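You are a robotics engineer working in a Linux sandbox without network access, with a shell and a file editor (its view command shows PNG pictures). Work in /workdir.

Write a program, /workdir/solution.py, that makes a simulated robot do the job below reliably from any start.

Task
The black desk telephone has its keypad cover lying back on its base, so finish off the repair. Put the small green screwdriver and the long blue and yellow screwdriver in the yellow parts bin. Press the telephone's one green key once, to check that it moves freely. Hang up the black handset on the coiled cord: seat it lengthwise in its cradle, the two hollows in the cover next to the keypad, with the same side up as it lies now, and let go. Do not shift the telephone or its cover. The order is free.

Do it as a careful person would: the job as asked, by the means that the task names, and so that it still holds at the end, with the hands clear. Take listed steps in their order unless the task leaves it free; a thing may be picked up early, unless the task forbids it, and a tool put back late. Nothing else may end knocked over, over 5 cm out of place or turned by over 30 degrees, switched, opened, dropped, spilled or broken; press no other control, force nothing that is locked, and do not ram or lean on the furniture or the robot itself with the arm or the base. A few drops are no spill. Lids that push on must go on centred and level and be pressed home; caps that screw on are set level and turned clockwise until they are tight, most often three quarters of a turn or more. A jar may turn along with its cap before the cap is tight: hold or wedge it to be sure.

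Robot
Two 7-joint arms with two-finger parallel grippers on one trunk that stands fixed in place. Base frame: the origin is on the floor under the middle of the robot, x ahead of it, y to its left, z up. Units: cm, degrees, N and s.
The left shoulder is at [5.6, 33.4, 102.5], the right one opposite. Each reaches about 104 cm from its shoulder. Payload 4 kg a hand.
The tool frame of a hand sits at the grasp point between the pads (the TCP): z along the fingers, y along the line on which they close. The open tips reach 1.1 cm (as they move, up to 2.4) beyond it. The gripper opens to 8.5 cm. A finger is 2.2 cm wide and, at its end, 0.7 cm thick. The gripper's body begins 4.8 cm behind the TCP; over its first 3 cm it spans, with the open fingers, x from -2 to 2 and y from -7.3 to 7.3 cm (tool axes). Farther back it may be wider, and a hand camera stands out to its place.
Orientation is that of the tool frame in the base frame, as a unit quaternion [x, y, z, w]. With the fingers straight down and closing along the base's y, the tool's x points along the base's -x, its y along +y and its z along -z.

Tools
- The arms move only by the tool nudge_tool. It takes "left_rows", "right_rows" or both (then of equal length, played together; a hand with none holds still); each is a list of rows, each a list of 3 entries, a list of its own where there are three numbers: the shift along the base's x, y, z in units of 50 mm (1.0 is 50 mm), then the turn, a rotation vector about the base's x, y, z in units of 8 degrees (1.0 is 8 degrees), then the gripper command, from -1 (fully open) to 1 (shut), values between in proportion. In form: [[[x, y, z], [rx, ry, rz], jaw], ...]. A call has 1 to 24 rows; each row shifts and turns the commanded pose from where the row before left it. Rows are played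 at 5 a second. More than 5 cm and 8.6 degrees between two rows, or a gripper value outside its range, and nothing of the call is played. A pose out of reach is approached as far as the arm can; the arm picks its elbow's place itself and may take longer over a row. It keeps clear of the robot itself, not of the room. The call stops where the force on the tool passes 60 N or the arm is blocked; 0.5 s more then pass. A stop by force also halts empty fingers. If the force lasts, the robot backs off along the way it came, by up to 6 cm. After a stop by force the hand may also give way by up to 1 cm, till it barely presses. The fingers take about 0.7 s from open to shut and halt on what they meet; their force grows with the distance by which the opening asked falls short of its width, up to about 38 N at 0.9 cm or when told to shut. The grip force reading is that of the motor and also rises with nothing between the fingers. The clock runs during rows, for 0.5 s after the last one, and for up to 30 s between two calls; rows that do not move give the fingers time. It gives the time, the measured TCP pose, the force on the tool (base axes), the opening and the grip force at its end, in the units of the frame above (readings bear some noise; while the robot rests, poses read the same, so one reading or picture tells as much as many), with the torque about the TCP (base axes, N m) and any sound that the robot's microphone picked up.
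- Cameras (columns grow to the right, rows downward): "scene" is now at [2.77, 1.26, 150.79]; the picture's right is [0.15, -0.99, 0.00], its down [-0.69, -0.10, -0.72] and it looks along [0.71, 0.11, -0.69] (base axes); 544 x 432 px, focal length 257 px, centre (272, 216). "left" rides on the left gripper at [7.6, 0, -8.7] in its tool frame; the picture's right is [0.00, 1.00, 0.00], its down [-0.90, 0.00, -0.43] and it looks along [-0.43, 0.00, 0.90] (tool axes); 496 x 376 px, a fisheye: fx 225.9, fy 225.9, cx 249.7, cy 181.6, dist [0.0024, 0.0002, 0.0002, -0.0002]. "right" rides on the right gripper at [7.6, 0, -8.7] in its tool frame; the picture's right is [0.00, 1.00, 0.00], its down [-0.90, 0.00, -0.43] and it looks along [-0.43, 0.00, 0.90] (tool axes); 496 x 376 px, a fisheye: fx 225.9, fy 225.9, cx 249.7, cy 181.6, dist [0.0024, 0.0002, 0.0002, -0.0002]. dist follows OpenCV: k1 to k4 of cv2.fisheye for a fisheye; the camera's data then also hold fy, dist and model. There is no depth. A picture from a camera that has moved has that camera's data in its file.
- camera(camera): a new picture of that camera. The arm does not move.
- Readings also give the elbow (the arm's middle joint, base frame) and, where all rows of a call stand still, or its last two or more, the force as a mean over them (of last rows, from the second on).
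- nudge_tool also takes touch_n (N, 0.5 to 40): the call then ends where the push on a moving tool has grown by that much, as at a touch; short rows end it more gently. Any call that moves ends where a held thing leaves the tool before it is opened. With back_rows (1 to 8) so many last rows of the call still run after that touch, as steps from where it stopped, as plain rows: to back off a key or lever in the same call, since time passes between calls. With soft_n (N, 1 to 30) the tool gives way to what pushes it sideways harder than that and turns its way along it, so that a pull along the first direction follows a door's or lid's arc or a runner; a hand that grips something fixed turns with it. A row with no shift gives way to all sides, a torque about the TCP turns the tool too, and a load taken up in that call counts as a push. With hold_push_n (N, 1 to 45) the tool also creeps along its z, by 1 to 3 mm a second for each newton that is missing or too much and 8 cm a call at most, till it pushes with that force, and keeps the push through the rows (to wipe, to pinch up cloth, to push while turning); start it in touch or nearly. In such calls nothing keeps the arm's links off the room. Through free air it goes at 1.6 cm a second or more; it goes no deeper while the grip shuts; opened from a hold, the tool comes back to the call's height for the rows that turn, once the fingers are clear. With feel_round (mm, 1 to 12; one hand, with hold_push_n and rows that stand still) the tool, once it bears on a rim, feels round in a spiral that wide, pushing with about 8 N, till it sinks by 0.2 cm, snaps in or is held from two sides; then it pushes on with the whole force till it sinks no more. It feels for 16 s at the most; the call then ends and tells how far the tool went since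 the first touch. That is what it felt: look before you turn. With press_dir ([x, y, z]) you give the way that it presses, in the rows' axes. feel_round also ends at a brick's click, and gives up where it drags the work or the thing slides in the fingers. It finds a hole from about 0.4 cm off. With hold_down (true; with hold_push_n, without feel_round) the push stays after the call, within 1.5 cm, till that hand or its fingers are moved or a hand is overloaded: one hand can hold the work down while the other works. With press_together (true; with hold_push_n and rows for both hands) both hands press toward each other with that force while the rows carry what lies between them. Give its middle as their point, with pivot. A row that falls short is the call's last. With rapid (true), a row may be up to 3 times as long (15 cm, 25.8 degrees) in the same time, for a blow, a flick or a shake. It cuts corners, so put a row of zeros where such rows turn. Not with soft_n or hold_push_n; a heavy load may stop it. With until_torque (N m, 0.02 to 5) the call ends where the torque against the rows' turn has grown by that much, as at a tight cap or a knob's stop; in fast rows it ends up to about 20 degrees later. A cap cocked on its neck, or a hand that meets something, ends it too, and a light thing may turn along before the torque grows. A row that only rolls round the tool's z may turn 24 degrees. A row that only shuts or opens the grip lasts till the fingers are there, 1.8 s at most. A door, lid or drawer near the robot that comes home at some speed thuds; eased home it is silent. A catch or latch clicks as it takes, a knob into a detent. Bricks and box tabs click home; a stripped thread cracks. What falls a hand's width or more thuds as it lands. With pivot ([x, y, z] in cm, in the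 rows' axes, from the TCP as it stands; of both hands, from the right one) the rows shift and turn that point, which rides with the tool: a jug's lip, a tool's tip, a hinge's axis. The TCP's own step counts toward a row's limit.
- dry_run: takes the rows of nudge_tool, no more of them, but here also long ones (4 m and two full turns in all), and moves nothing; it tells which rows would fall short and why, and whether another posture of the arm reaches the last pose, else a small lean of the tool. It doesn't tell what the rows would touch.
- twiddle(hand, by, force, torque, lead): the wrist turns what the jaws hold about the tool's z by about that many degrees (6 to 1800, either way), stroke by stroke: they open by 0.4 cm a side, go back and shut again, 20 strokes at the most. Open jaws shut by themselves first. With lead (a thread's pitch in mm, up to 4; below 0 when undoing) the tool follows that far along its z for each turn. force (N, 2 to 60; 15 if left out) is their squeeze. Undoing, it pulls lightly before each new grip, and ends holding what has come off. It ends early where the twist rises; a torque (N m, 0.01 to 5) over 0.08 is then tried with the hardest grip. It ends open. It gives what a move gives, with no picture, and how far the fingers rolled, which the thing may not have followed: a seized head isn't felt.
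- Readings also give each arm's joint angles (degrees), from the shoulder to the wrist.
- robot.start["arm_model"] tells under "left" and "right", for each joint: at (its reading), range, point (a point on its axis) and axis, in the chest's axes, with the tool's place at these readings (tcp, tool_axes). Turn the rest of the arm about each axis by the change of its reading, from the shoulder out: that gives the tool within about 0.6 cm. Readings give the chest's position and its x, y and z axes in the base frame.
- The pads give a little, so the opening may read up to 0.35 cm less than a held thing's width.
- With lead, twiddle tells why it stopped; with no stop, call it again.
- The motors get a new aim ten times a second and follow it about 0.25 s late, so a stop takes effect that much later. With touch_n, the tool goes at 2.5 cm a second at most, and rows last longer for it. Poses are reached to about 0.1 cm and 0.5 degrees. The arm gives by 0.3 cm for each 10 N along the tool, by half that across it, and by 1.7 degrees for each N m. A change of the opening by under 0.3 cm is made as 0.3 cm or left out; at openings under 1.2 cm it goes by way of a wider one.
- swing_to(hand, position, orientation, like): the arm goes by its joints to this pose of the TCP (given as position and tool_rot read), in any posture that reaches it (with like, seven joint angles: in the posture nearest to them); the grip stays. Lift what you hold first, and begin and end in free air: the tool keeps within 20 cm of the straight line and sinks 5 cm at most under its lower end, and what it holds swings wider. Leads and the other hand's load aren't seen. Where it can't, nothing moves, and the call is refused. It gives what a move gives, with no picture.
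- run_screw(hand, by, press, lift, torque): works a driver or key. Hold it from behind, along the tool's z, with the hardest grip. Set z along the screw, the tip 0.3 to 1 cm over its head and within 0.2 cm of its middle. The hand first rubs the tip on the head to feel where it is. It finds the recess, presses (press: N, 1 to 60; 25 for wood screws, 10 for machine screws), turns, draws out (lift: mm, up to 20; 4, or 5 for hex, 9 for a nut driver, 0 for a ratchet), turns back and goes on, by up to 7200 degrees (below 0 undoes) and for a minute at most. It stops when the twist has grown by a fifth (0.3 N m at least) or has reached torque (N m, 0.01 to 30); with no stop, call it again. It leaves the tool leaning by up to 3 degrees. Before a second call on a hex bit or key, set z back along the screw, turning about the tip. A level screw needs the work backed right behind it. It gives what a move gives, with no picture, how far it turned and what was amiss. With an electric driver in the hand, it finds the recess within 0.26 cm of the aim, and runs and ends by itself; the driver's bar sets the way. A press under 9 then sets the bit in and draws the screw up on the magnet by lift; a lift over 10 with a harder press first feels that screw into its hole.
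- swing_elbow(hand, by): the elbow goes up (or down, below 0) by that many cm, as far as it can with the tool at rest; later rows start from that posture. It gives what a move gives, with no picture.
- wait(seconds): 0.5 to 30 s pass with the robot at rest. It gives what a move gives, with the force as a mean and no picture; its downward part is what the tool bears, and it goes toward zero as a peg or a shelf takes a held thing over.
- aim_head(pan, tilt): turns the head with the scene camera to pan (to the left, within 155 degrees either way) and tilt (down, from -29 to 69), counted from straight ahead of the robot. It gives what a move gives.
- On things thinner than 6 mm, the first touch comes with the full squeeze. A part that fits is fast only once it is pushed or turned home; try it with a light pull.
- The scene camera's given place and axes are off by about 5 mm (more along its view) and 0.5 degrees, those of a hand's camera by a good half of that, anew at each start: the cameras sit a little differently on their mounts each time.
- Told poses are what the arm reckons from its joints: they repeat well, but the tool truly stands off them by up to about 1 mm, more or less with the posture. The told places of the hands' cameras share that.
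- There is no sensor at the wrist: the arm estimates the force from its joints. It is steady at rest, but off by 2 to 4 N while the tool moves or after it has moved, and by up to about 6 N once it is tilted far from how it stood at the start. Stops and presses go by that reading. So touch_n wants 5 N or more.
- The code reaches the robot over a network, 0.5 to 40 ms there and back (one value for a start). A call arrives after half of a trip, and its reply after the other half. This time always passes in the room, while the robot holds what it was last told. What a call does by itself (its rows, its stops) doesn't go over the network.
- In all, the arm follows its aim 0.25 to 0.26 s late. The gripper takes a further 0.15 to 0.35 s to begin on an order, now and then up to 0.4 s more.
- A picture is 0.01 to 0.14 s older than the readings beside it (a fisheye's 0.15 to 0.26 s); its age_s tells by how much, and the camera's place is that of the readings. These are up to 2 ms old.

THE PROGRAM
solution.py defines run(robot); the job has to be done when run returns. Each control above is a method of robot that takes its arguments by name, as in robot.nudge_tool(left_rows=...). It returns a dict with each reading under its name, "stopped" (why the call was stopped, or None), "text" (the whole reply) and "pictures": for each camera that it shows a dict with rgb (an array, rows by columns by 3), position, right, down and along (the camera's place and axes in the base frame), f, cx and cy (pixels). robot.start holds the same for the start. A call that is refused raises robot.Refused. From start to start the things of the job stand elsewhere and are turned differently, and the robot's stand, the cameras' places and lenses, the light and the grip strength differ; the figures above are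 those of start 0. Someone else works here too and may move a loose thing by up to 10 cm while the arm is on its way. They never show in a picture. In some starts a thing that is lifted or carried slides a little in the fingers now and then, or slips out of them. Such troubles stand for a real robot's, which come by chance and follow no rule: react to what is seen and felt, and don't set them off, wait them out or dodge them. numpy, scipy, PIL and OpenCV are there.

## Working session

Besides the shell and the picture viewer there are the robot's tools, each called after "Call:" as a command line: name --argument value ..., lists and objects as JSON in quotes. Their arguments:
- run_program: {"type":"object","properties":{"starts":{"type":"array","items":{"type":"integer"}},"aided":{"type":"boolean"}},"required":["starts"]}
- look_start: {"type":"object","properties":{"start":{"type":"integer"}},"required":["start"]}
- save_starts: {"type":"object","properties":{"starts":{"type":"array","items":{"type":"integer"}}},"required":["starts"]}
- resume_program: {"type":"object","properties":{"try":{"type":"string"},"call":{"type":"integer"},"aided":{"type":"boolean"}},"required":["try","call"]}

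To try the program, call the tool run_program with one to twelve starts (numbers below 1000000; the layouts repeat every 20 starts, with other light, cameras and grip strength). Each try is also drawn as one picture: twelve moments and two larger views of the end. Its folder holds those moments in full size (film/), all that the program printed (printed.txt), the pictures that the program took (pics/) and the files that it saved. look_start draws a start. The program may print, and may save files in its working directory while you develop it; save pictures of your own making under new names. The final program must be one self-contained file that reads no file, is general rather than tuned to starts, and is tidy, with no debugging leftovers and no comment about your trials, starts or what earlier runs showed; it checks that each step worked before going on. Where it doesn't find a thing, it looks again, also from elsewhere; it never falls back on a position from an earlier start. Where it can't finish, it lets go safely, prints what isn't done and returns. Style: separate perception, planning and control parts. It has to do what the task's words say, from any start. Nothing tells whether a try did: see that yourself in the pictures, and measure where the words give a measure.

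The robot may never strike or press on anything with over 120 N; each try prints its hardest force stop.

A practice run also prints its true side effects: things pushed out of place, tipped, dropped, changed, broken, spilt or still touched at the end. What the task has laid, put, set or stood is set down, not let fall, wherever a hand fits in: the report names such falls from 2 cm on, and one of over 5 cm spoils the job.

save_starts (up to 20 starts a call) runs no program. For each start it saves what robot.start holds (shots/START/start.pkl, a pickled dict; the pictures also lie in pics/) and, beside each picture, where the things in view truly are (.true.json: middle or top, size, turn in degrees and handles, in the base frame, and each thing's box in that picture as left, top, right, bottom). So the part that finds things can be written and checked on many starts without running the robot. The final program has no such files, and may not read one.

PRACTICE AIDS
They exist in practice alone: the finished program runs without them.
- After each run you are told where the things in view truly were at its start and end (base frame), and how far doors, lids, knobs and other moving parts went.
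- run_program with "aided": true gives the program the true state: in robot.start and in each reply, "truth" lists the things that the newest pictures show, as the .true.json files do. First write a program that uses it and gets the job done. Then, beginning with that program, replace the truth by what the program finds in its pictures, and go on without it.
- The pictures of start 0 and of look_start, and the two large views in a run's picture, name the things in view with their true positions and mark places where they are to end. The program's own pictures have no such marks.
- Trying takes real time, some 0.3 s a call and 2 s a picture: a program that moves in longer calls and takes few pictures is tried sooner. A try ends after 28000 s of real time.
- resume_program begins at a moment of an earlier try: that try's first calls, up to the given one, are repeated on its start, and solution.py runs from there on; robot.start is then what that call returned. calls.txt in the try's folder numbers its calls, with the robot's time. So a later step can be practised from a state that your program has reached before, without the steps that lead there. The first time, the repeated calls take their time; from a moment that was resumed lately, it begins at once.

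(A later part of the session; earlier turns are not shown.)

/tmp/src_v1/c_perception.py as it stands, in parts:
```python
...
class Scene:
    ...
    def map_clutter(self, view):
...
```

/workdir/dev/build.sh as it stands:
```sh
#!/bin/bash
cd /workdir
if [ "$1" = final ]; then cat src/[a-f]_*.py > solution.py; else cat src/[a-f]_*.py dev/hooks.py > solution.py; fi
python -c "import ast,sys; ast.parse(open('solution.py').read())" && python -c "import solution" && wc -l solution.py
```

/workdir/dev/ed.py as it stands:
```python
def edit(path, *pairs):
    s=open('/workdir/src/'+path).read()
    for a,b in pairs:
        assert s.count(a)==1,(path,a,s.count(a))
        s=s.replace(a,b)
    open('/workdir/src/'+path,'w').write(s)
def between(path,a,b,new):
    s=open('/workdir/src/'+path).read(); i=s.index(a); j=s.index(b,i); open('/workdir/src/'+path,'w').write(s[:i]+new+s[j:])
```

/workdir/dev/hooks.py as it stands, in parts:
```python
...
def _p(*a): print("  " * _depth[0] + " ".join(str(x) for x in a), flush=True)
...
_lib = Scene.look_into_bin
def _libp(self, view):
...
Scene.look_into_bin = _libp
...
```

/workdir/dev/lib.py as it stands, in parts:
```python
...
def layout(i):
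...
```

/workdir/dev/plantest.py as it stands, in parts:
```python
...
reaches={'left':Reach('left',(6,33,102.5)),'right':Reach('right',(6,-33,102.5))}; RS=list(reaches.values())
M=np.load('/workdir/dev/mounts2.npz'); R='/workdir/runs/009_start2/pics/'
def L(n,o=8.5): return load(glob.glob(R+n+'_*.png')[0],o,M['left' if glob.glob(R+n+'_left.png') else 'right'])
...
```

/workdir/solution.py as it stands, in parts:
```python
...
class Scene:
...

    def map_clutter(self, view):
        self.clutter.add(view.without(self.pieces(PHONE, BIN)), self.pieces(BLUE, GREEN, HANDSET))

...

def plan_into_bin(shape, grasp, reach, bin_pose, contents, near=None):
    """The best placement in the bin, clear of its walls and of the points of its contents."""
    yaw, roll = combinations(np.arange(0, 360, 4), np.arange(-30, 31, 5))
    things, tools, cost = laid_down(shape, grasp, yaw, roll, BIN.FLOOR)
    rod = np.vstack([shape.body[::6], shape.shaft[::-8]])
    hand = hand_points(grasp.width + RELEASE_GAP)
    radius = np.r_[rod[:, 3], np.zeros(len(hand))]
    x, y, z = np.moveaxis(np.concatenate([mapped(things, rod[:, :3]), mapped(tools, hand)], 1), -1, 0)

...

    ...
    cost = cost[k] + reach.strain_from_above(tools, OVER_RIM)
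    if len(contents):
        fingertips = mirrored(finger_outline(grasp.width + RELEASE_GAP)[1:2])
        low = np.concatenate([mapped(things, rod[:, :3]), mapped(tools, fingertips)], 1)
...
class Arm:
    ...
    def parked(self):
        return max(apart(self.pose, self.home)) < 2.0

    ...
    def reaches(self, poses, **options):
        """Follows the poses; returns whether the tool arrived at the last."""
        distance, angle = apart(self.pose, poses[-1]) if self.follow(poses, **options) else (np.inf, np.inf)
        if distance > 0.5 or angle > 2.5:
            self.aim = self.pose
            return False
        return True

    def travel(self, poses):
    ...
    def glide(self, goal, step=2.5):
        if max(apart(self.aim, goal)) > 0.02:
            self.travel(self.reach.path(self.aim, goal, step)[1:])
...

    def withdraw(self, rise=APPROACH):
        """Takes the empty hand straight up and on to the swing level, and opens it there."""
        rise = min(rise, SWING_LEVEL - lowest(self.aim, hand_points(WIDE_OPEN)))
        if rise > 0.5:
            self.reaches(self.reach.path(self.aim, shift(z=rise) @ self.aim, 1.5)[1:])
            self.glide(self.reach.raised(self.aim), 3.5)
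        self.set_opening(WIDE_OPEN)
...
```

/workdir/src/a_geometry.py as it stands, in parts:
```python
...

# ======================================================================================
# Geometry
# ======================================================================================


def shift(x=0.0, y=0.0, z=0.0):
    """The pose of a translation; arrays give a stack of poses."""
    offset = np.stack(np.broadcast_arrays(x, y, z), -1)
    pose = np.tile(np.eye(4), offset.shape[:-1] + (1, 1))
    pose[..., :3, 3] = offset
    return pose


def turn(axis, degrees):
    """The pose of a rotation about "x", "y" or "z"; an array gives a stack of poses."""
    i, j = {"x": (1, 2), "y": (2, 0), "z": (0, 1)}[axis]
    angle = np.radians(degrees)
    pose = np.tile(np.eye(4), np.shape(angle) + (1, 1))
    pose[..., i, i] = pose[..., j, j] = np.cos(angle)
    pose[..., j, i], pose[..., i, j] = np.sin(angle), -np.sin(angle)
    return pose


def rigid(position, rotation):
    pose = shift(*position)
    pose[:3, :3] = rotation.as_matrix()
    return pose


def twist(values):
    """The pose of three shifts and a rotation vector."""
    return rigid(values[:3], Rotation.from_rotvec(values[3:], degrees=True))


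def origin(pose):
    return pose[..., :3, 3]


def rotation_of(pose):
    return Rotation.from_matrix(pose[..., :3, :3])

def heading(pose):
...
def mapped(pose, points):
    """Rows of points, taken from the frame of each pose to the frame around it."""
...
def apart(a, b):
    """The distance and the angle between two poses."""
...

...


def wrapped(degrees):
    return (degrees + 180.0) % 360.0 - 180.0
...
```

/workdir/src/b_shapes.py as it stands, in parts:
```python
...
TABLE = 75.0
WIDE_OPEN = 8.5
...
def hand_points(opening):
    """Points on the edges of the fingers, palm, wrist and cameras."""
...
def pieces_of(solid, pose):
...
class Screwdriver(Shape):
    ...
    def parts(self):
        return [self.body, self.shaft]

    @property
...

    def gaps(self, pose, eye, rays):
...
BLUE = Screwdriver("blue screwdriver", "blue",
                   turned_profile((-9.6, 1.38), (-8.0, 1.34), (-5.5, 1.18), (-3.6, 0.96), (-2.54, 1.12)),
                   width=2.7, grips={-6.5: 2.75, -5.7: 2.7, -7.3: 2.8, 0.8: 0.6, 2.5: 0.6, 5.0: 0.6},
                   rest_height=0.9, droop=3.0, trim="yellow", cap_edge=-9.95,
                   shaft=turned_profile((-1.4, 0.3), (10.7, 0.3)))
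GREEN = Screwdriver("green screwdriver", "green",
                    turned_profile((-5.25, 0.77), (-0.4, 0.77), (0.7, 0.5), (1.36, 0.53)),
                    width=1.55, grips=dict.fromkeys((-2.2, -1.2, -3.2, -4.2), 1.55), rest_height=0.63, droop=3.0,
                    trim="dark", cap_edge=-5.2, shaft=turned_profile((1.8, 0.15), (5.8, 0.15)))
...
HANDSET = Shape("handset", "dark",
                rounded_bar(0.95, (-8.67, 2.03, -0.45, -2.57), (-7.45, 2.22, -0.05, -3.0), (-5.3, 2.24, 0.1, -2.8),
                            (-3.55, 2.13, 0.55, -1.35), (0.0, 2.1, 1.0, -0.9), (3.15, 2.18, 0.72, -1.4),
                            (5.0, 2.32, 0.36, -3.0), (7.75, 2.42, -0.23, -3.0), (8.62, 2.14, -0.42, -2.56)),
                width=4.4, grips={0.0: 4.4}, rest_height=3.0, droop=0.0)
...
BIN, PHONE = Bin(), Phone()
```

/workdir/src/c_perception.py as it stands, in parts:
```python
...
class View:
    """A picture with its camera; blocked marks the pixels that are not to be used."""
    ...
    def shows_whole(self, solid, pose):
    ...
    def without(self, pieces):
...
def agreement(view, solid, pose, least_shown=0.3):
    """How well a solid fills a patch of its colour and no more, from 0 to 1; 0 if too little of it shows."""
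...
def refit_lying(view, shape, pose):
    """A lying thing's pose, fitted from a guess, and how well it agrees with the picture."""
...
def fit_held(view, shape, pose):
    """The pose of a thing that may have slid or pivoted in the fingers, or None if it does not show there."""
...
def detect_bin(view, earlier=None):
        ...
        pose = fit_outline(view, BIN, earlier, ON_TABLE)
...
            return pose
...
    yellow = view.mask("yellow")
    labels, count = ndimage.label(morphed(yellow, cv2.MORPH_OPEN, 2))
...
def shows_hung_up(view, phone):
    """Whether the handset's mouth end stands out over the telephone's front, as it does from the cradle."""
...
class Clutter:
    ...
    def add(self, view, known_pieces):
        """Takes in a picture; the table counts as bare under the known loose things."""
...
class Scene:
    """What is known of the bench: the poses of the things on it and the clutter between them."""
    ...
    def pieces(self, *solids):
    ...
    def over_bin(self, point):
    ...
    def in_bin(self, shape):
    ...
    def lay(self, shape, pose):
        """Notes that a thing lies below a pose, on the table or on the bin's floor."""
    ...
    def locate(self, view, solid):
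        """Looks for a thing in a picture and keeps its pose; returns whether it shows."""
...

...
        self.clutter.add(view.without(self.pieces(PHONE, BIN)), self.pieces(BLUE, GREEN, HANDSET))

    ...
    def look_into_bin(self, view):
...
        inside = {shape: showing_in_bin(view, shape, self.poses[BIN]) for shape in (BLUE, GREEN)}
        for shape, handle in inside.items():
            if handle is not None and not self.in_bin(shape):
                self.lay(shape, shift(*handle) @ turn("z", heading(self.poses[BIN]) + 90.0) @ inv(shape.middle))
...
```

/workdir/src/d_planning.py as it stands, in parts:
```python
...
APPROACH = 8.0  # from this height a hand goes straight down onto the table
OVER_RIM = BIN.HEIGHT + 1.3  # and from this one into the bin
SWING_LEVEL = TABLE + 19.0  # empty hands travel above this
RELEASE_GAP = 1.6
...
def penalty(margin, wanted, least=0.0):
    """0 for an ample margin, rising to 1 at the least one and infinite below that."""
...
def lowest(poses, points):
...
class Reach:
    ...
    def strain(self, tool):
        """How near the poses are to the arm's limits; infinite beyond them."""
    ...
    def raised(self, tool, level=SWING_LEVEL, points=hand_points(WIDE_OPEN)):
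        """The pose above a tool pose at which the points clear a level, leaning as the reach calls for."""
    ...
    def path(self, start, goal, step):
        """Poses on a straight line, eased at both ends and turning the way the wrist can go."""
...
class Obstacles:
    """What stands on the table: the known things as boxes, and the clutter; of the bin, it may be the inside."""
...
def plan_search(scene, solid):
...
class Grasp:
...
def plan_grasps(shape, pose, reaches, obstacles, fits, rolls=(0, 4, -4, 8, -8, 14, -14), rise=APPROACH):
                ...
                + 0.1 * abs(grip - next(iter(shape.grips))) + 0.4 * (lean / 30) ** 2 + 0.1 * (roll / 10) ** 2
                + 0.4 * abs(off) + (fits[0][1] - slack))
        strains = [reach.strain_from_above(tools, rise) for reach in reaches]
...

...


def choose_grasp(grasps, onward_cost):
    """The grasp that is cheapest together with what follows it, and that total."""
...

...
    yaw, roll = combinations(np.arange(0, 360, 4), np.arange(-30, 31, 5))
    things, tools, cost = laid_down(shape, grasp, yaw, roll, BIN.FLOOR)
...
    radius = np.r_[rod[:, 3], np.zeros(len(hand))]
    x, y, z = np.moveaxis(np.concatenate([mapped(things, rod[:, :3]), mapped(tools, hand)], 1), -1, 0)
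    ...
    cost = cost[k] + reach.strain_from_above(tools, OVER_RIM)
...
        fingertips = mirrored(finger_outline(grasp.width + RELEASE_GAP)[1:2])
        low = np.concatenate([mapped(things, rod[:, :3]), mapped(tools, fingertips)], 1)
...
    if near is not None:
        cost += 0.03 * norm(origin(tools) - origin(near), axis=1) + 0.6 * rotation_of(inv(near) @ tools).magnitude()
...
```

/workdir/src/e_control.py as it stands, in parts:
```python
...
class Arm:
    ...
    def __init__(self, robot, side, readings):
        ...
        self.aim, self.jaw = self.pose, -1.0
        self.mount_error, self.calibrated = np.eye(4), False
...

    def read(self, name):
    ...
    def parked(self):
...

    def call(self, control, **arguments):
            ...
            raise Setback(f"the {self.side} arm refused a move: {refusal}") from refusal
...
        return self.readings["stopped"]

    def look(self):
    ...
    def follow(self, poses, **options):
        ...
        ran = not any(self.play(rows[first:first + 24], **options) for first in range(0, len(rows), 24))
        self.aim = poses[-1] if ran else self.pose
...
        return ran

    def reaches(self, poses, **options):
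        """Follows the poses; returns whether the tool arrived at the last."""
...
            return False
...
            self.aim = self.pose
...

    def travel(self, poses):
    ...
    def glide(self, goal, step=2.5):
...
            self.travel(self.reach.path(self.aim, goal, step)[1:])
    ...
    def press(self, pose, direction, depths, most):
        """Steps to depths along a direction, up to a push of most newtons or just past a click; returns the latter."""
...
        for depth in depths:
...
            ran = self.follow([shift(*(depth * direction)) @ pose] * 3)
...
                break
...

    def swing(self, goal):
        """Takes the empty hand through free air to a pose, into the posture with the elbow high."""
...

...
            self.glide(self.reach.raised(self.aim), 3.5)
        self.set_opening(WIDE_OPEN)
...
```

```bash
cd /workdir && grep -h -o "heard.*" runs/01[01]*/printed.txt | sort | uniq -c; grep -h -o "STOPPED[^|]*" runs/01*/printed.txt | cut -c1-120 | sort | uniq -c | sort -rn | head; cat > /tmp/e3.py <<'E'
import sys; sys.path.insert(0,'/workdir/dev')
from ed import *
edit('c_perception.py',
('''        if agreement(view, BIN, pose, 0.1) > 0.8:
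            return pose
''','''        unmoved = within(pose, earlier, 0.7, 3.0)
        if agreement(view, BIN, pose, 0.6 if unmoved else 0.3) > 0.8:
            return pose
        if unmoved and agreement(view, BIN, pose, 0.1) > 0.8:
            return earlier
'''),
('''    def map_clutter(self, view):
        self.clutter.add(''','''    def take_in(self, view, *left_out):
        """Updates the clutter and the things in a picture, unless they are known to be elsewhere."""
        for solid in (BIN, HANDSET, BLUE, GREEN):
            in_view = solid is BIN or solid not in self.poses or view.shows_whole(solid, self.poses[solid])
            if in_view and solid not in left_out:
                self.locate(view, solid)
        self.clutter.add('''),
('''        """Updates where the screwdrivers are; returns those that show in the bin."""
''','''        """Returns the screwdrivers that show in the bin, and notes them there."""
'''),
('''            self.locate(view, shape)
            if handle is not None and not''','''            if handle is not None and not'''))
edit('a_geometry.py',('''def wrapped(degrees):''','''def within(a, b, distance, angle):
    return bool(np.less(apart(a, b), (distance, angle)).all())


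def wrapped(degrees):'''))
edit('e_control.py',
('''        self.mount_error, self.calibrated = np.eye(4), False
''','''        self.mount_error, self.calibrated = np.eye(4), False
        self.clicks = 0
'''),
('return max(apart(self.pose, self.home)) < 2.0','return within(self.pose, self.home, 2.0, 2.0)'),
('''        return self.readings["stopped"]
''','''        self.clicks += self.readings["text"].count("click")
        return self.readings["stopped"]
'''),
('''        self.aim = poses[-1] if ran else self.pose
        return ran
''','''        self.aim = poses[-1] if ran else self.pose
        if "left the tool" in (self.readings["stopped"] or ""):
            raise Setback("it slipped out of the fingers")
        return ran
'''),
('''        distance, angle = apart(self.pose, poses[-1]) if self.follow(poses, **options) else (np.inf, np.inf)
        if distance > 0.5 or angle > 2.5:
            self.aim = self.pose
            return False
        return True
''','''        if not self.follow(poses, **options):
            return False
        if not within(self.pose, self.aim, 0.5, 2.5):
            self.call("wait", seconds=1.0)
        arrived = within(self.pose, self.aim, 0.8, 3.0)
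        if not arrived:
            self.aim = self.pose
        return arrived
'''),
('if max(apart(self.aim, goal)) > 0.02:','if not within(self.aim, goal, 0.02, 0.1):'),
('''        """Steps to depths along a direction, up to a push of most newtons or just past a click; returns the latter."""
        clicked, resting = False, self.read("wrist_force")
        for depth in depths:
            ran = self.follow([shift(*(depth * direction)) @ pose] * 3)
            done = clicked or not ran or (resting - self.read("wrist_force")) @ direction > most
            clicked |= "click" in self.readings["text"]
            if done:
                break
        return clicked
''','''        """Steps to depths along a direction, up to a push of most newtons or just past a click; returns the latter."""
        clicks, resting = self.clicks, self.read("wrist_force")
        for depth in depths:
            clicked = self.clicks > clicks
            ran = self.follow([shift(*(depth * direction)) @ pose] * 3)
            if clicked or not ran or (resting - self.read("wrist_force")) @ direction > most:
                break
        return self.clicks > clicks
'''),
('''    def withdraw(self, rise=APPROACH):
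        """Takes the empty hand straight up and on to the swing level, and opens it there."""
        rise = min(rise, SWING_LEVEL - lowest(self.aim, hand_points(WIDE_OPEN)))
        if rise > 0.5:
            self.reaches(self.reach.path(self.aim, shift(z=rise) @ self.aim, 1.5)[1:])
''','''    def withdraw(self):
        """Takes the empty hand straight up as far as it reaches, on to the swing level, and opens it there."""
        rises = np.arange(SWING_LEVEL - lowest(self.aim, hand_points(WIDE_OPEN)), 0.5, -1.0)
        if len(rises):
            possible = np.isfinite(self.reach.strain(shift(z=rises) @ self.aim)) | (rises < APPROACH)
            self.reaches(self.reach.path(self.aim, shift(z=rises[possible][0]) @ self.aim, 1.5)[1:])
'''))
open('/workdir/src/f_job.py','w').write('''# ======================================================================================
# The job
# ======================================================================================

ROUNDS = 3
TRIES = 4
HANDOVER_COST = 3.0  # of laying a screwdriver down on its way to the bin and taking it anew


class Job:
    def __init__(self, robot):
        self.robot, readings = robot, dict(robot.start)
        self.arms = {side: Arm(robot, side, readings) for side in ("left", "right")}
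        self.reaches = [arm.reach for arm in self.arms.values()]
        self.scene = Scene()
        self.load = None
        self.failed_grasps = []
        self.laid_in_bin, self.seen_in_bin = set(), set()
        self.key_pressed = self.hung_up = False

    # ---- looking ----

    def bring(self, side, pose):
        """Swings one hand to a pose above the bench, with the other one parked."""
        for arm in self.arms.values():
            if arm.side != side:
                arm.park()
        arm = self.arms[side]
        arm.withdraw()
        if not within(arm.pose, pose, 1.0, 1.0):
            arm.swing(pose)
        return arm

    def look_at(self, target, solid, reaches=None, **wishes):
        """Points a hand's camera at a spot, past all but the thing looked for; returns the arm and its picture."""
        parked = [arm.side for arm in self.arms.values() if arm.parked]
        obstacles = Obstacles(self.scene, solid, inside_bin=self.scene.over_bin(target))
        side, pose = plan_view(reaches or self.reaches, parked, target, obstacles, **wishes)
        if side is None:
            raise Setback("no hand can look there")
        arm = self.bring(side, pose)
        return arm, arm.look()

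    def survey(self):
        """Gets the arms out of the head camera's way, finds the large things with it and readies the hands' cameras."""
        for arm in self.arms.values():
            arm.draw_in()
        pan, tilt = self.robot.start["head pan, tilt"]
        for aside in (0, 20, -20):
            if aside:
                self.arms["left"].call("aim_head", pan=pan + aside, tilt=tilt)
            view = View(self.robot.camera(camera="scene")["pictures"]["scene"])
            if all([solid in self.scene.poses or self.scene.locate(view, solid) for solid in (PHONE, BIN, HANDSET)]):
                break
        self.require(PHONE)
        for arm in self.arms.values():
            self.calibrate(arm)

    def find(self, solid):
        """Has a hand's camera look at a thing from close by, searching the bench if need be."""
        for spot in plan_search(self.scene, solid):
            for _ in range(2):
                try:
                    _, view = self.look_at(spot, solid)
                except Setback:
                    break
                shows = self.scene.locate(view, solid)
                self.scene.take_in(view, solid)
                if not shows:
                    break
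                looked_at, spot = spot, plan_search(self.scene, solid)[0]
                if norm(spot - looked_at) < 8.0:
                    return
        raise Setback(f"the {solid.name} is not to be seen")

    def require(self, *solids):
        for solid in solids:
            if solid not in self.scene.poses:
                self.find(solid)

    def measure_keypad(self, arm, view):
        mount_errors = self.scene.measure_keypad(arm.side, view)
        for side, mount_error in (mount_errors or {}).items():
            self.arms[side].mount_error = mount_error
        return mount_errors is not None

    def calibrate(self, arm):
        """Looks at the keypad from several sides, which tells how the hand's camera sits on its mount."""
        if not arm.calibrated:
            for swivel, distance in ((-60.0, 25.0), (60.0, 25.0), (0.0, 36.0)):
                keypad = origin(self.scene.poses[PHONE] @ PHONE.KEYPAD)
                _, view = self.look_at(keypad, PHONE, [arm.reach], distance=distance, swivel=swivel)
                arm.calibrated |= self.measure_keypad(arm, view)

    # ---- taking and carrying ----

    def grasps(self, shape):
        grasps = plan_taking(self.scene, shape, self.reaches)
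        for grasp in grasps:
            grasp.cost += sum(within(grasp.tool, failed, 0.7, 10.0) for failed in self.failed_grasps)
        return grasps

    def refine(self, arm, shape, grasp):
        """The same style of grasp by a new picture, or None if the thing is no longer there."""
        before, view = self.scene.poses[shape], arm.look()
        if not self.scene.locate(view, shape) or not within(self.scene.poses[shape], before, 2.5, 15.0):
            return None
        self.scene.locate(view, BIN)
        return min((new for new in self.grasps(shape) if new.style[:3] == grasp.style[:3]),
                   key=lambda new: new.cost + abs(new.style[3] - grasp.style[3]), default=None)

    def hover_over(self, shape, onward_cost):
        """Brings a hand straight above a thing; returns the grasp, or None if it has to be planned anew."""
        self.find(shape)
        grasp, _ = choose_grasp(self.grasps(shape), onward_cost)
        if grasp is None:
            raise Setback(f"no hand can take the {shape.name} where it lies")
        arm = self.arms[grasp.side]
        self.calibrate(arm)
        self.bring(arm.side, arm.reach.raised(grasp.tool))
        for _ in range(2):
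            if (grasp := self.refine(arm, shape, grasp)) is None:
                return None
            arm.set_opening(grasp.opening)
            arm.glide(shift(z=OVER_RIM if self.scene.in_bin(shape) else APPROACH) @ grasp.tool)
        return grasp

    def close_on(self, shape, grasp):
        """Goes down around a thing and shuts the fingers; returns whether they hold it."""
        arm, expected = self.arms[grasp.side], self.scene.poses[shape]
        if arm.feel_toward(grasp.entering(grasp.opening)) > 0.45:
            self.failed_grasps.append(grasp.tool)
            return False
        seen, fit = refit_lying(arm.look(), shape, expected)
        if fit < 0.45 or apart(seen, expected)[0] > 1.3:
            self.failed_grasps.append(grasp.tool)
            return False
        for opening in np.arange(grasp.opening - 1.2, grasp.width + 1.4, -1.2):
            arm.glide(min(arm.aim, grasp.entering(opening), key=lambda pose: -origin(pose)[2]))
            arm.set_opening(opening)
            arm.glide(grasp.entering(opening))
        arm.glide(grasp.tool)
        arm.set_opening(0.0)
        if abs(arm.width - grasp.width) < min(0.5, 0.6 * grasp.width):
            return True
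        self.failed_grasps.append(grasp.tool)
        arm.set_opening(grasp.opening)
        return False

    def pick_up(self, shape, onward_cost):
        for _ in range(TRIES):
            grasp = self.hover_over(shape, onward_cost)
            if grasp is not None and self.close_on(shape, grasp):
                break
        else:
            raise Setback(f"the fingers did not get hold of the {shape.name}")
        arm, lift = self.arms[grasp.side], 3.0 if self.scene.in_bin(shape) else APPROACH
        self.load = Load(arm, shape, grasp)
        del self.scene.poses[shape]
        arm.glide(shift(z=lift) @ grasp.tool, 1.5)
        self.look_at_load()

    def look_at_load(self):
        """Sees how the thing now sits in the fingers; returns the picture without it."""
        load = self.load
        view = load.arm.look()
        behind = self.scene.pieces(PHONE) if load.shape is HANDSET else []
        pose = fit_held(view.without(behind), load.shape, load.pose) if load.gripped else None
        if pose is None:
            raise Setback(f"the {load.shape.name} is not in the fingers as it was taken")
        load.grasp.hold = inv(load.arm.pose) @ pose
        return view.without(pieces_of(load.shape, pose))

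    def carry(self, goal):
        arm = self.load.arm
        poses = plan_carry(arm.reach, arm.aim, goal, self.load.points, Obstacles(self.scene))
        arm.glide(poses[0], 2.0)
        arm.travel(poses[1:])
        arm.glide(goal, 2.0)

    def let_go(self):
        load, self.load = self.load, None
        self.scene.lay(load.shape, load.pose)
        load.arm.set_opening(load.grasp.width + RELEASE_GAP)
        load.arm.withdraw()

    def lay_on_table(self, tool):
        self.carry(shift(z=APPROACH) @ tool)
        self.load.arm.feel_toward(tool)
        self.let_go()

    def recover(self):
        """After a setback: a thing still in the hand goes back to where it was taken, and the hands go up."""
        if (load := self.load) is not None:
            load.arm.call("wait", seconds=1.0)
            with contextlib.suppress(Setback):
                if load.gripped:
                    self.lay_on_table(load.grasp.tool)
            with contextlib.suppress(Setback):
                if self.load is not None and load.gripped:
                    load.arm.feel_toward(shift(z=TABLE - lowest(load.arm.aim, load.points)) @ load.arm.aim)
            if self.load is not None:
                self.let_go()
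        for arm in self.arms.values():
            arm.withdraw()

    # ---- the key ----

    def press_key(self):
        self.require(PHONE)
        side, on_key = plan_press(self.scene.poses[PHONE], self.reaches, Obstacles(self.scene, PHONE))
        if side is None:
            raise Setback("the green key is out of reach")
        arm = self.arms[side]
        self.calibrate(arm)

        def over_key(height):
            return self.scene.poses[PHONE] @ PHONE.GREEN_KEY @ shift(z=height) @ on_key

        self.bring(side, arm.reach.raised(over_key(0.0)))
        arm.glide(over_key(5.0))
        if not (arm.calibrated and self.measure_keypad(arm, arm.look())):
            raise Setback("the keypad does not show from close by")
        arm.set_opening(0.0)
        arm.glide(over_key(0.6), 1.5)
        inward = origin(over_key(-1.0)) - origin(over_key(0.0))
        self.key_pressed = arm.press(over_key(0.0), inward, np.arange(-0.15, 1.0, 0.15), 8.0)
        arm.withdraw()
        if not self.key_pressed:
            raise Setback("the green key did not click")

    # ---- the screwdrivers ----

    def into_bin(self, shape, grasp, near=None):
        return plan_into_bin(self.scene, shape, grasp, self.arms[grasp.side].reach, near)

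    def lower_into_bin(self, dearest):
        """Returns whether the screwdriver was laid in the bin; if not, it is still in the hand."""
        load, arm = self.load, self.load.arm
        plan = self.into_bin(load.shape, load.grasp)
        if plan.cost > dearest:
            return False
        self.carry(plan.above)
        for attempt in range(TRIES):
            if not self.scene.locate(self.look_at_load(), BIN):
                return False
            before, plan = plan, self.into_bin(load.shape, load.grasp, plan.tool)
            if plan.cost > dearest + 1.5:
                return False
            self.carry(plan.above)
            if not within(plan.tool, before.tool, 3.0, 15.0):
                continue
            past_ledge = shift(z=APPROACH - OVER_RIM) @ plan.above
            if (all(arm.feel_toward(pose) < 0.5 for pose in (past_ledge, shift(z=APPROACH) @ plan.tool))
                    and arm.feel_toward(plan.tool) < 1.4 + 0.5 * attempt):
                self.let_go()
                return True
            arm.glide(shift(z=max(origin(past_ledge)[2] - origin(arm.aim)[2], 0.0)) @ arm.aim, 1.0)
            arm.glide(past_ledge, 1.0)
            arm.glide(plan.above, 1.0)
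        return False

    def hand_over(self):
        """Lays the screwdriver on the table in such a way that a new grasp gets it into the bin."""
        load, obstacles, costs = self.load, Obstacles(self.scene), {}

        def to_bin(grasp):
            if grasp.style not in costs:
                costs[grasp.style] = self.into_bin(load.shape, grasp).cost
            return costs[grasp.style]

        def onward_cost(lying):
            return choose_grasp(plan_grasps(load.shape, lying, self.reaches, obstacles, PLAIN_FIT), to_bin)[1]

        anchor = origin(self.scene.poses[BIN]) * (1, 1, 0)
        plan = plan_onto_table(load.shape, load.grasp, load.arm.reach, obstacles, anchor, onward_cost)
        if plan.tool is None:
            raise Setback(f"there is no room to lay the {load.shape.name} down")
        self.lay_on_table(plan.tool)

    def lay_anew(self, shape):
        """Takes up a screwdriver that has dropped into the bin and lays it down properly."""
        self.pick_up(shape, lambda grasp: 0.0)
        self.load.arm.feel_toward(self.load.grasp.tool)
        self.let_go()

    def check_bin(self):
        for _ in range(2):
            _, view = self.look_at(origin(self.scene.poses[BIN]), BIN, distance=36.0)
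            if self.scene.locate(view, BIN):
                self.scene.take_in(view, BIN)
                self.seen_in_bin = self.scene.look_into_bin(view)
                self.laid_in_bin &= self.seen_in_bin
                return
            self.find(BIN)
        raise Setback("the inside of the bin is not to be seen")

    def stowed(self, shape):
        return shape in self.laid_in_bin & self.seen_in_bin

    def stow(self, shape):
        self.require(PHONE, BIN)
        for dearest in HANDOVER_COST + np.arange(TRIES + 1):
            self.check_bin()
            if self.stowed(shape):
                return
            if shape in self.seen_in_bin:
                self.lay_anew(shape)
            else:
                self.pick_up(shape, lambda grasp, most=dearest: min(self.into_bin(shape, grasp).cost, most))
                if not self.lower_into_bin(dearest + 0.5):
                    self.hand_over()
                    continue
            self.laid_in_bin.add(shape)
        raise Setback(f"the {shape.name} does not go into the bin")

    # ---- the handset ----

    def onto_cradle(self, grasp):
        reach = self.arms[grasp.side].reach
        return plan_onto_cradle(grasp, reach, self.scene.poses[PHONE], Obstacles(self.scene, HANDSET))

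    def seat_handset(self, tool):
        """Sets the handset down and loosens the grip; if the hook is not down then, it is gripped again."""
        arm, clicks = self.load.arm, self.load.arm.clicks
        if arm.feel_toward(shift(z=2.0) @ tool) > 0.3:
            return False
        arm.press(tool, np.array((0.0, 0.0, -1.0)), np.arange(-1.6, 1.3, 0.2), 6.0)
        if arm.clicks == clicks and origin(arm.pose)[2] > origin(tool)[2] + 1.2:
            return False
        arm.set_opening(self.load.grasp.width + RELEASE_GAP)
        hook_down = (arm.clicks - clicks) % 2 == 1
        if not hook_down:
            arm.set_opening(0.0)
        return hook_down

    def hang_up(self):
        self.require(PHONE)
        self.pick_up(HANDSET, lambda grasp: self.onto_cradle(grasp).cost)
        load, arm = self.load, self.load.arm
        for _ in range(TRIES):
            # Beside the telephone the handset stands out against the table, and the keypad shows.
            beside = shift(*(-11.0 * self.scene.poses[PHONE][:3, 0]))
            self.carry(beside @ self.onto_cradle(load.grasp).above)
            self.measure_keypad(arm, self.look_at_load())
            plan = self.onto_cradle(load.grasp)
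            self.carry(plan.above)
            if self.seat_handset(plan.tool):
                self.let_go()
                self.scene.poses[HANDSET] = plan.thing
                return self.check_cradle()
            arm.glide(plan.above, 1.5)
        raise Setback("the handset did not settle on the hook")

    def check_cradle(self):
        for swivel in (0.0, 45.0, -45.0):
            keypad = origin(self.scene.poses[PHONE] @ PHONE.KEYPAD)
            _, view = self.look_at(keypad, PHONE, distance=28.0, swivel=swivel)
            if shows_hung_up(view, self.scene.poses[PHONE]):
                self.hung_up = True
                return
        raise Setback("the handset does not show in the cradle")

    # ---- all of it ----

    def open_steps(self):
        steps = (("press the green key", self.key_pressed, self.press_key),
                 ("put the blue screwdriver in the bin", self.stowed(BLUE), lambda: self.stow(BLUE)),
                 ("put the green screwdriver in the bin", self.stowed(GREEN), lambda: self.stow(GREEN)),
                 ("hang up the handset", self.hung_up, self.hang_up))
        return {name: step for name, done, step in steps if not done}

    def attempt(self, name, step):
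        """Returns whether a step ran through; after a setback the hands are empty and clear again."""
        try:
            step()
            return True
        except Setback as setback:
            print(f"Could not {name}: {setback}")
            with contextlib.suppress(Setback):
                self.recover()
            return False

    def work(self):
        self.attempt("survey the bench", self.survey)
        for _ in range(ROUNDS):
            for name, step in self.open_steps().items():
                any(self.attempt(name, step) for _ in range(3))
        for arm in self.arms.values():
            self.attempt("park an arm", arm.park)
        print("Not done: " + "; ".join(self.open_steps()) if self.open_steps() else "Done.")


def run(robot):
    Job(robot).work()
''')
edit('d_planning.py',
('''def choose_grasp(''','''def plan_taking(scene, shape, reaches):
    """The grasps for a thing where it lies now."""
    pose = scene.poses[shape]
    if scene.in_bin(shape):
        walls = Obstacles(scene, shape, inside_bin=True)
        return plan_grasps(shape, pose, reaches, walls, TIGHT_FITS[:6], np.arange(-24, 25, 2), OVER_RIM)
    return plan_grasps(shape, pose, reaches, Obstacles(scene, shape), WIDE_FITS if shape is HANDSET else TIGHT_FITS)


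def choose_grasp('''),
('''def plan_into_bin(shape, grasp, reach, bin_pose, contents, near=None):
    """The best placement in the bin, clear of its walls and, as far as may be, of the balls of its contents."""
    yaw, roll''','''def plan_into_bin(scene, shape, grasp, reach, near=None):
    """The best placement in the bin, clear of its walls and, as far as may be, of the other screwdriver."""
    bin_pose, other = scene.poses[BIN], GREEN if shape is BLUE else BLUE
    yaw, roll'''),
('''    rod = np.vstack([shape.body[::6], shape.shaft[::-8]])
    hand = hand_points(grasp.width + RELEASE_GAP)
''','''    rod, hand = shape.rod, hand_points(grasp.width + RELEASE_GAP)
'''),
('''    if len(contents):
''','''    if scene.in_bin(other):
'''),
('''        gaps = norm(low[:, :, None, :2] - contents[:, :2], axis=-1).min(1) - contents[:, 3]
        cost += ((0.3 + contents[:, 3]) * penalty(gaps, 1.8, -1.5) * 3).max(1)
''','''        centres, radii = mapped(scene.poses[other], other.rod[:, :3]), other.rod[:, 3]
        gaps = norm(low[:, :, None, :2] - centres[:, :2], axis=-1).min(1) - radii
        cost += (3 * (0.3 + radii) * penalty(gaps, 1.8, -1.5)).max(1)
'''))
edit('b_shapes.py',('''        return [self.body, self.shaft]
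''','''        return [self.body, self.shaft]

    @property
    def rod(self):
        """A few of its balls, from end to end."""
        return np.vstack([self.body[::4], self.shaft[::-5]])
'''))
E
python /tmp/e3.py && sed -i 's/("__init__", "on_table",/("__init__", "stowed",/' dev/hooks.py && python - <<'E'
s=open('/workdir/dev/hooks.py').read()
s=s.replace('''    _lib(self, view); _p("  in bin", {s.name: (len(p), np.round(p.mean(0), 1).tolist()) for s, p in self.in_bin.items()})''','''    r = _lib(self, view); _p("  in bin", [s.name for s in r]); return r''')
open('/workdir/dev/hooks.py','w').write(s)
E
cat > dev/plantest2.py <<'E'
from lib import *
from plantest import reaches,RS,L
def scene_of(i):
    sc=Scene(); sc.poses=dict(zip((BIN,PHONE,BLUE,HANDSET,GREEN),layout(2)))
    D=layout(i)[0]@inv(layout(2)[0]); sc.poses={k:D@p for k,p in sc.poses.items()}
    for n in('012','037','043','096'):
        v=L(n); v.pose=D@v.pose; v.eye=origin(v.pose); sc.take_in(v,BIN,HANDSET,BLUE,GREEN)
    sc.poses[GREEN]=layout(i)[4]
    return sc
if __name__=='__main__':
  for i in (map(int,sys.argv[1:]) if sys.argv[1:] else range(20)):
    sc=scene_of(i); B,P=sc.poses[BIN],sc.poses[PHONE]; print(i)
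    for shape in (BLUE,GREEN):
        t=time.time(); cache={}
        def tobin(g):
            if g.style not in cache: cache[g.style]=plan_into_bin(sc,shape,g,reaches[g.side])
            return cache[g.style].cost
        gs=plan_taking(sc,shape,RS); g,tot=choose_grasp(gs,lambda g:min(tobin(g),3)); sc.poses.pop(shape)
        if g is None: print('   NO GRASP'); continue
        s='   %s %s open %.1f cost %.2f + %.2f %.1fs'%(shape.name[:4],g.style,g.opening,g.cost,tobin(g),time.time()-t); t=time.time()
        if tobin(g)>3.5:
            cache={}; ob=Obstacles(sc); ch=lambda ly: choose_grasp(plan_grasps(shape,ly,RS,ob,PLAIN_FIT),tobin)
            pl=plan_onto_table(shape,g,reaches[g.side],ob,origin(B)*(1,1,0),lambda ly:ch(ly)[1])
            if pl.tool is None: print(s,'   NO RELAY'); continue
            g,tot=ch(pl.thing); loc=inv(B)@pl.thing; s+=' | relay %.2f %s %d %s %.2f %.2f %.1fs'%(pl.cost,origin(loc)[:2].round(),round(heading(loc)),g.style,g.cost,tobin(g),time.time()-t)
        pl=cache[g.style]; loc=inv(B)@pl.thing; print(s,'| bin',origin(loc).round(1),round(heading(loc)))
        sc.lay(shape,pl.thing)
    t=time.time(); gs=plan_taking(sc,HANDSET,RS)
    g,tot=choose_grasp(gs,lambda g:plan_onto_cradle(g,reaches[g.side],P,Obstacles(sc,HANDSET)).cost); print('   handset',g.style,g.opening,'%.2f %.2f'%(g.cost,tot),'%.1fs'%(time.time()-t))
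E
cd dev && time OMP_NUM_THREADS=1 python plantest2.py
```

```text
     11 heard: click
      3 STOPPED stopped in row 16 (left hand): the force on the tool changed by as much as was asked; the commanded pose now lie
      1 STOPPED stopped in row 9 (left hand): the force on the tool changed by as much as was asked; the commanded pose now lies
      1 STOPPED stopped in row 5 (left hand): the held thing left the tool; the commanded pose is now the measured one
      1 STOPPED stopped in row 18 (left hand): the force on the tool changed by as much as was asked; the commanded pose now lie
      1 STOPPED stopped in row 15 (left hand): the force on the tool changed by as much as was asked; the commanded pose now lie
      1 STOPPED stopped in row 13 (left hand): the force on the tool changed by as much as was asked; the commanded pose now lie
      1 STOPPED stopped in row 11 (left hand): the force on the tool changed by as much as was asked; the commanded pose now lie
      1 STOPPED stopped in row 10 (left hand): the held thing left the tool; the commanded pose is now the measured one
0
   blue ('right', -6.5, 0, -30) open 3.5 cost 2.24 + inf 1.3s | relay 4.52 [ 18. -10.] -150 ('left', -5.7, 180, 18) 0.23 1.33 1.5s | bin [-0.8 -0.2  1.6] 120
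   gree ('left', -1.2, 0, 6) open 3.0 cost 1.48 + 0.30 1.0s | bin [2.5 2.8 1.4] -52
   handset ('left', 0.0, 0, 18) 7.0 0.14 0.63 0.1s
1
   blue ('right', 0.8, 180, 24) open 2.0 cost 2.89 + 1.04 1.1s | bin [-0.7 -0.   1.6] -116
   gree ('left', -2.2, 0, 6) open 7.2 cost 3.12 + 0.46 0.9s | bin [ 2.5 -2.6  1.1] 52
   handset ('left', 0.0, 0, 18) 7.0 0.14 0.63 0.1s
2
   blue ('right', -5.7, 0, 0) open 4.1 cost 0.72 + 1.64 1.8s | bin [0.4 0.3 1.6] 64
   gree ('left', -2.2, 180, 0) open 3.0 cost 0.47 + 0.55 1.9s | bin [-0.7  4.9  1.6] 56
   handset ('left', 0.0, 0, -42) 7.0 0.78 1.79 0.1s
3
   blue ('right', 0.8, 180, 12) open 2.0 cost 2.05 + 0.56 1.4s | bin [-0.  -0.3  1.5] -120
   gree ('right', -2.2, 0, 18) open 3.0 cost 0.92 + 0.44 1.7s | bin [ 2.4 -0.1  1.2] 52
   handset ('right', 0.0, 0, 12) 7.0 0.06 0.91 0.2s
4
   blue ('right', -7.3, 0, -30) open 4.2 cost 1.74 + inf 1.7s | relay 3.50 [17. -8.] -150 ('left', -5.7, 180, 12) 0.15 1.34 1.4s | bin [-0.6  0.8  1.7] 120
   gree ('left', -4.2, 0, 6) open 3.0 cost 1.50 + 0.74 1.7s | bin [-2.2  4.9  1.1] 124
   handset ('left', 0.0, 0, 18) 7.0 0.14 0.63 0.1s
5
   blue ('right', 0.8, 180, 18) open 2.0 cost 2.37 + 0.47 1.3s | bin [-0.2 -0.3  1.6] -120
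   gree ('left', -2.2, 0, 6) open 8.5 cost 2.14 + 0.61 0.6s | bin [ 2.4 -2.6  1.2] 52
   handset ('left', 0.0, 0, 18) 7.0 0.15 0.63 0.1s
6
   blue ('right', 0.8, 180, 12) open 2.0 cost 2.05 + 0.50 1.4s | bin [-0.  -0.3  1.5] -120
   gree ('left', -2.2, 0, 0) open 3.0 cost 0.47 + 0.50 1.5s | bin [ 2.5 -4.   1.4] 56
   handset ('left', 0.0, 0, 30) 7.0 0.40 1.08 0.1s
7
   blue ('right', -7.3, 0, -30) open 4.2 cost 1.74 + inf 1.5s | relay 5.08 [23. -8.] -150 ('left', -5.7, 180, 18) 0.23 1.33 1.9s | bin [ 0.8 -0.3  1.6] -60
   gree ('left', -2.2, 180, 12) open 3.0 cost 0.76 + 0.12 1.0s | bin [-1.1 -5.2  1.4] -52
   handset ('left', 0.0, 0, 18) 7.0 0.14 0.63 0.1s
8
   blue ('right', -5.7, 0, 0) open 4.1 cost 0.72 + 1.64 1.8s | bin [0.4 0.3 1.6] 64
   gree ('left', -2.2, 180, 0) open 3.0 cost 0.47 + 0.55 3.7s | bin [-0.7  4.9  1.6] 56
   handset ('left', 0.0, 0, -42) 7.0 0.78 1.79 0.1s
9
   blue ('right', 0.8, 180, 12) open 2.0 cost 2.05 + 0.50 1.6s | bin [-0.  -0.3  1.5] -120
   gree ('left', -2.2, 0, 6) open 3.0 cost 0.60 + 0.60 1.7s | bin [ 1.1 -1.8  1.2] 56
   handset ('left', 0.0, 0, 18) 7.0 0.15 0.65 0.2s
10
   blue ('right', 0.8, 180, 24) open 2.0 cost 2.89 + 1.18 1.3s | bin [ 0.7 -0.   1.6] -64
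   gree ('left', -1.2, 0, 12) open 4.8 cost 2.02 + 0.29 1.0s | bin [-2.4 -2.6  1.2] 128
   handset ('left', 0.0, 0, 18) 7.0 0.14 0.63 0.1s
11
   blue ('right', -6.5, 0, -6) open 4.2 cost 0.46 + 1.43 1.8s | bin [0.3 0.3 1.6] 64
   gree ('left', -2.2, 180, 6) open 3.0 cost 0.60 + 0.37 2.5s | bin [-0.9  5.2  1.6] 52
   handset ('left', 0.0, 0, 18) 7.0 0.18 1.22 0.1s
12
   blue ('right', 0.8, 180, 12) open 2.0 cost 2.05 + 0.50 1.7s | bin [-0.  -0.3  1.5] -120
   gree ('left', -2.2, 180, 6) open 3.0 cost 0.60 + 0.43 2.0s | bin [ 0.9 -5.2  1.6] -128
   handset ('left', 0.0, 0, 30) 7.0 0.40 1.08 0.1s
13
   blue ('right', 0.8, 180, 18) open 2.0 cost 2.37 + 0.47 1.4s | bin [-0.2 -0.3  1.6] -120
   gree ('left', -2.2, 0, 0) open 3.0 cost 0.47 + 0.48 1.1s | bin [ 2.5 -4.   1.4] 56
   handset ('left', 0.0, 0, 18) 7.0 0.15 0.63 0.1s
14
   blue ('right', 0.8, 180, 12) open 2.0 cost 2.05 + 0.50 1.6s | bin [-0.  -0.3  1.5] -120
   gree ('left', -2.2, 180, 6) open 3.0 cost 0.60 + 0.43 1.2s | bin [ 0.9 -5.2  1.6] -128
   handset ('left', 0.0, 0, 30) 7.0 0.40 1.08 0.1s
15
   blue ('right', 0.8, 180, 24) open 2.0 cost 2.89 + 0.98 1.3s | bin [-0.7 -0.   1.6] -116
   gree ('left', -4.2, 180, 12) open 3.0 cost 0.70 + 0.23 0.7s | bin [-0.2 -5.2  1.4] -128
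   handset ('left', 0.0, 0, 18) 7.0 0.14 0.63 0.1s
16
   blue ('right', 0.8, 180, 18) open 2.0 cost 2.37 + 0.47 1.4s | bin [-0.2 -0.3  1.6] -120
   gree ('left', -2.2, 180, 6) open 3.0 cost 0.60 + 0.37 1.8s | bin [ 0.9 -5.2  1.6] -128
   handset ('left', 0.0, 0, 18) 7.0 0.15 0.63 0.1s
17
   blue ('right', 0.8, 180, 12) open 2.0 cost 2.05 + 0.50 1.6s | bin [-0.  -0.3  1.5] -120
   gree ('right', -3.2, 180, 18) open 3.0 cost 0.88 + 0.22 1.6s | bin [-0.1 -5.4  1.1] -136
   handset ('left', 0.0, 0, 30) 7.0 0.40 1.08 0.1s
18
   blue ('right', -5.7, 0, 0) open 4.1 cost 0.72 + 1.64 1.2s | bin [0.4 0.3 1.6] 64
   gree ('left', -2.2, 180, 0) open 3.0 cost 0.47 + 0.55 3.8s | bin [-0.7  4.9  1.6] 56
   handset ('left', 0.0, 0, -42) 7.0 0.78 1.79 0.1s
19
   blue ('right', 0.8, 180, 24) open 2.0 cost 2.89 + 1.04 1.1s | bin [-0.7 -0.   1.6] -116
   gree ('left', -2.2, 180, 6) open 3.0 cost 0.60 + 0.31 2.2s | bin [ 0.9 -5.2  1.6] -128
   handset ('left', 0.0, 0, 18) 7.0 0.14 0.63 0.1s
real	1m25.857s
user	1m24.522s
sys	0m1.325s
```

```bash
cd /workdir && python - <<'E'
import sys; sys.path.insert(0,'/workdir/dev')
from ed import *
edit('d_planning.py',('''                + 0.4 * abs(off) + (fits[0][1] - slack))''','''                + 5 * penalty(width, 1.5) + 0.4 * abs(off) + (fits[0][1] - slack))'''))
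E
dev/build.sh && python -m pyflakes solution.py 2>/dev/null | head
```

```text
1835 solution.py
```

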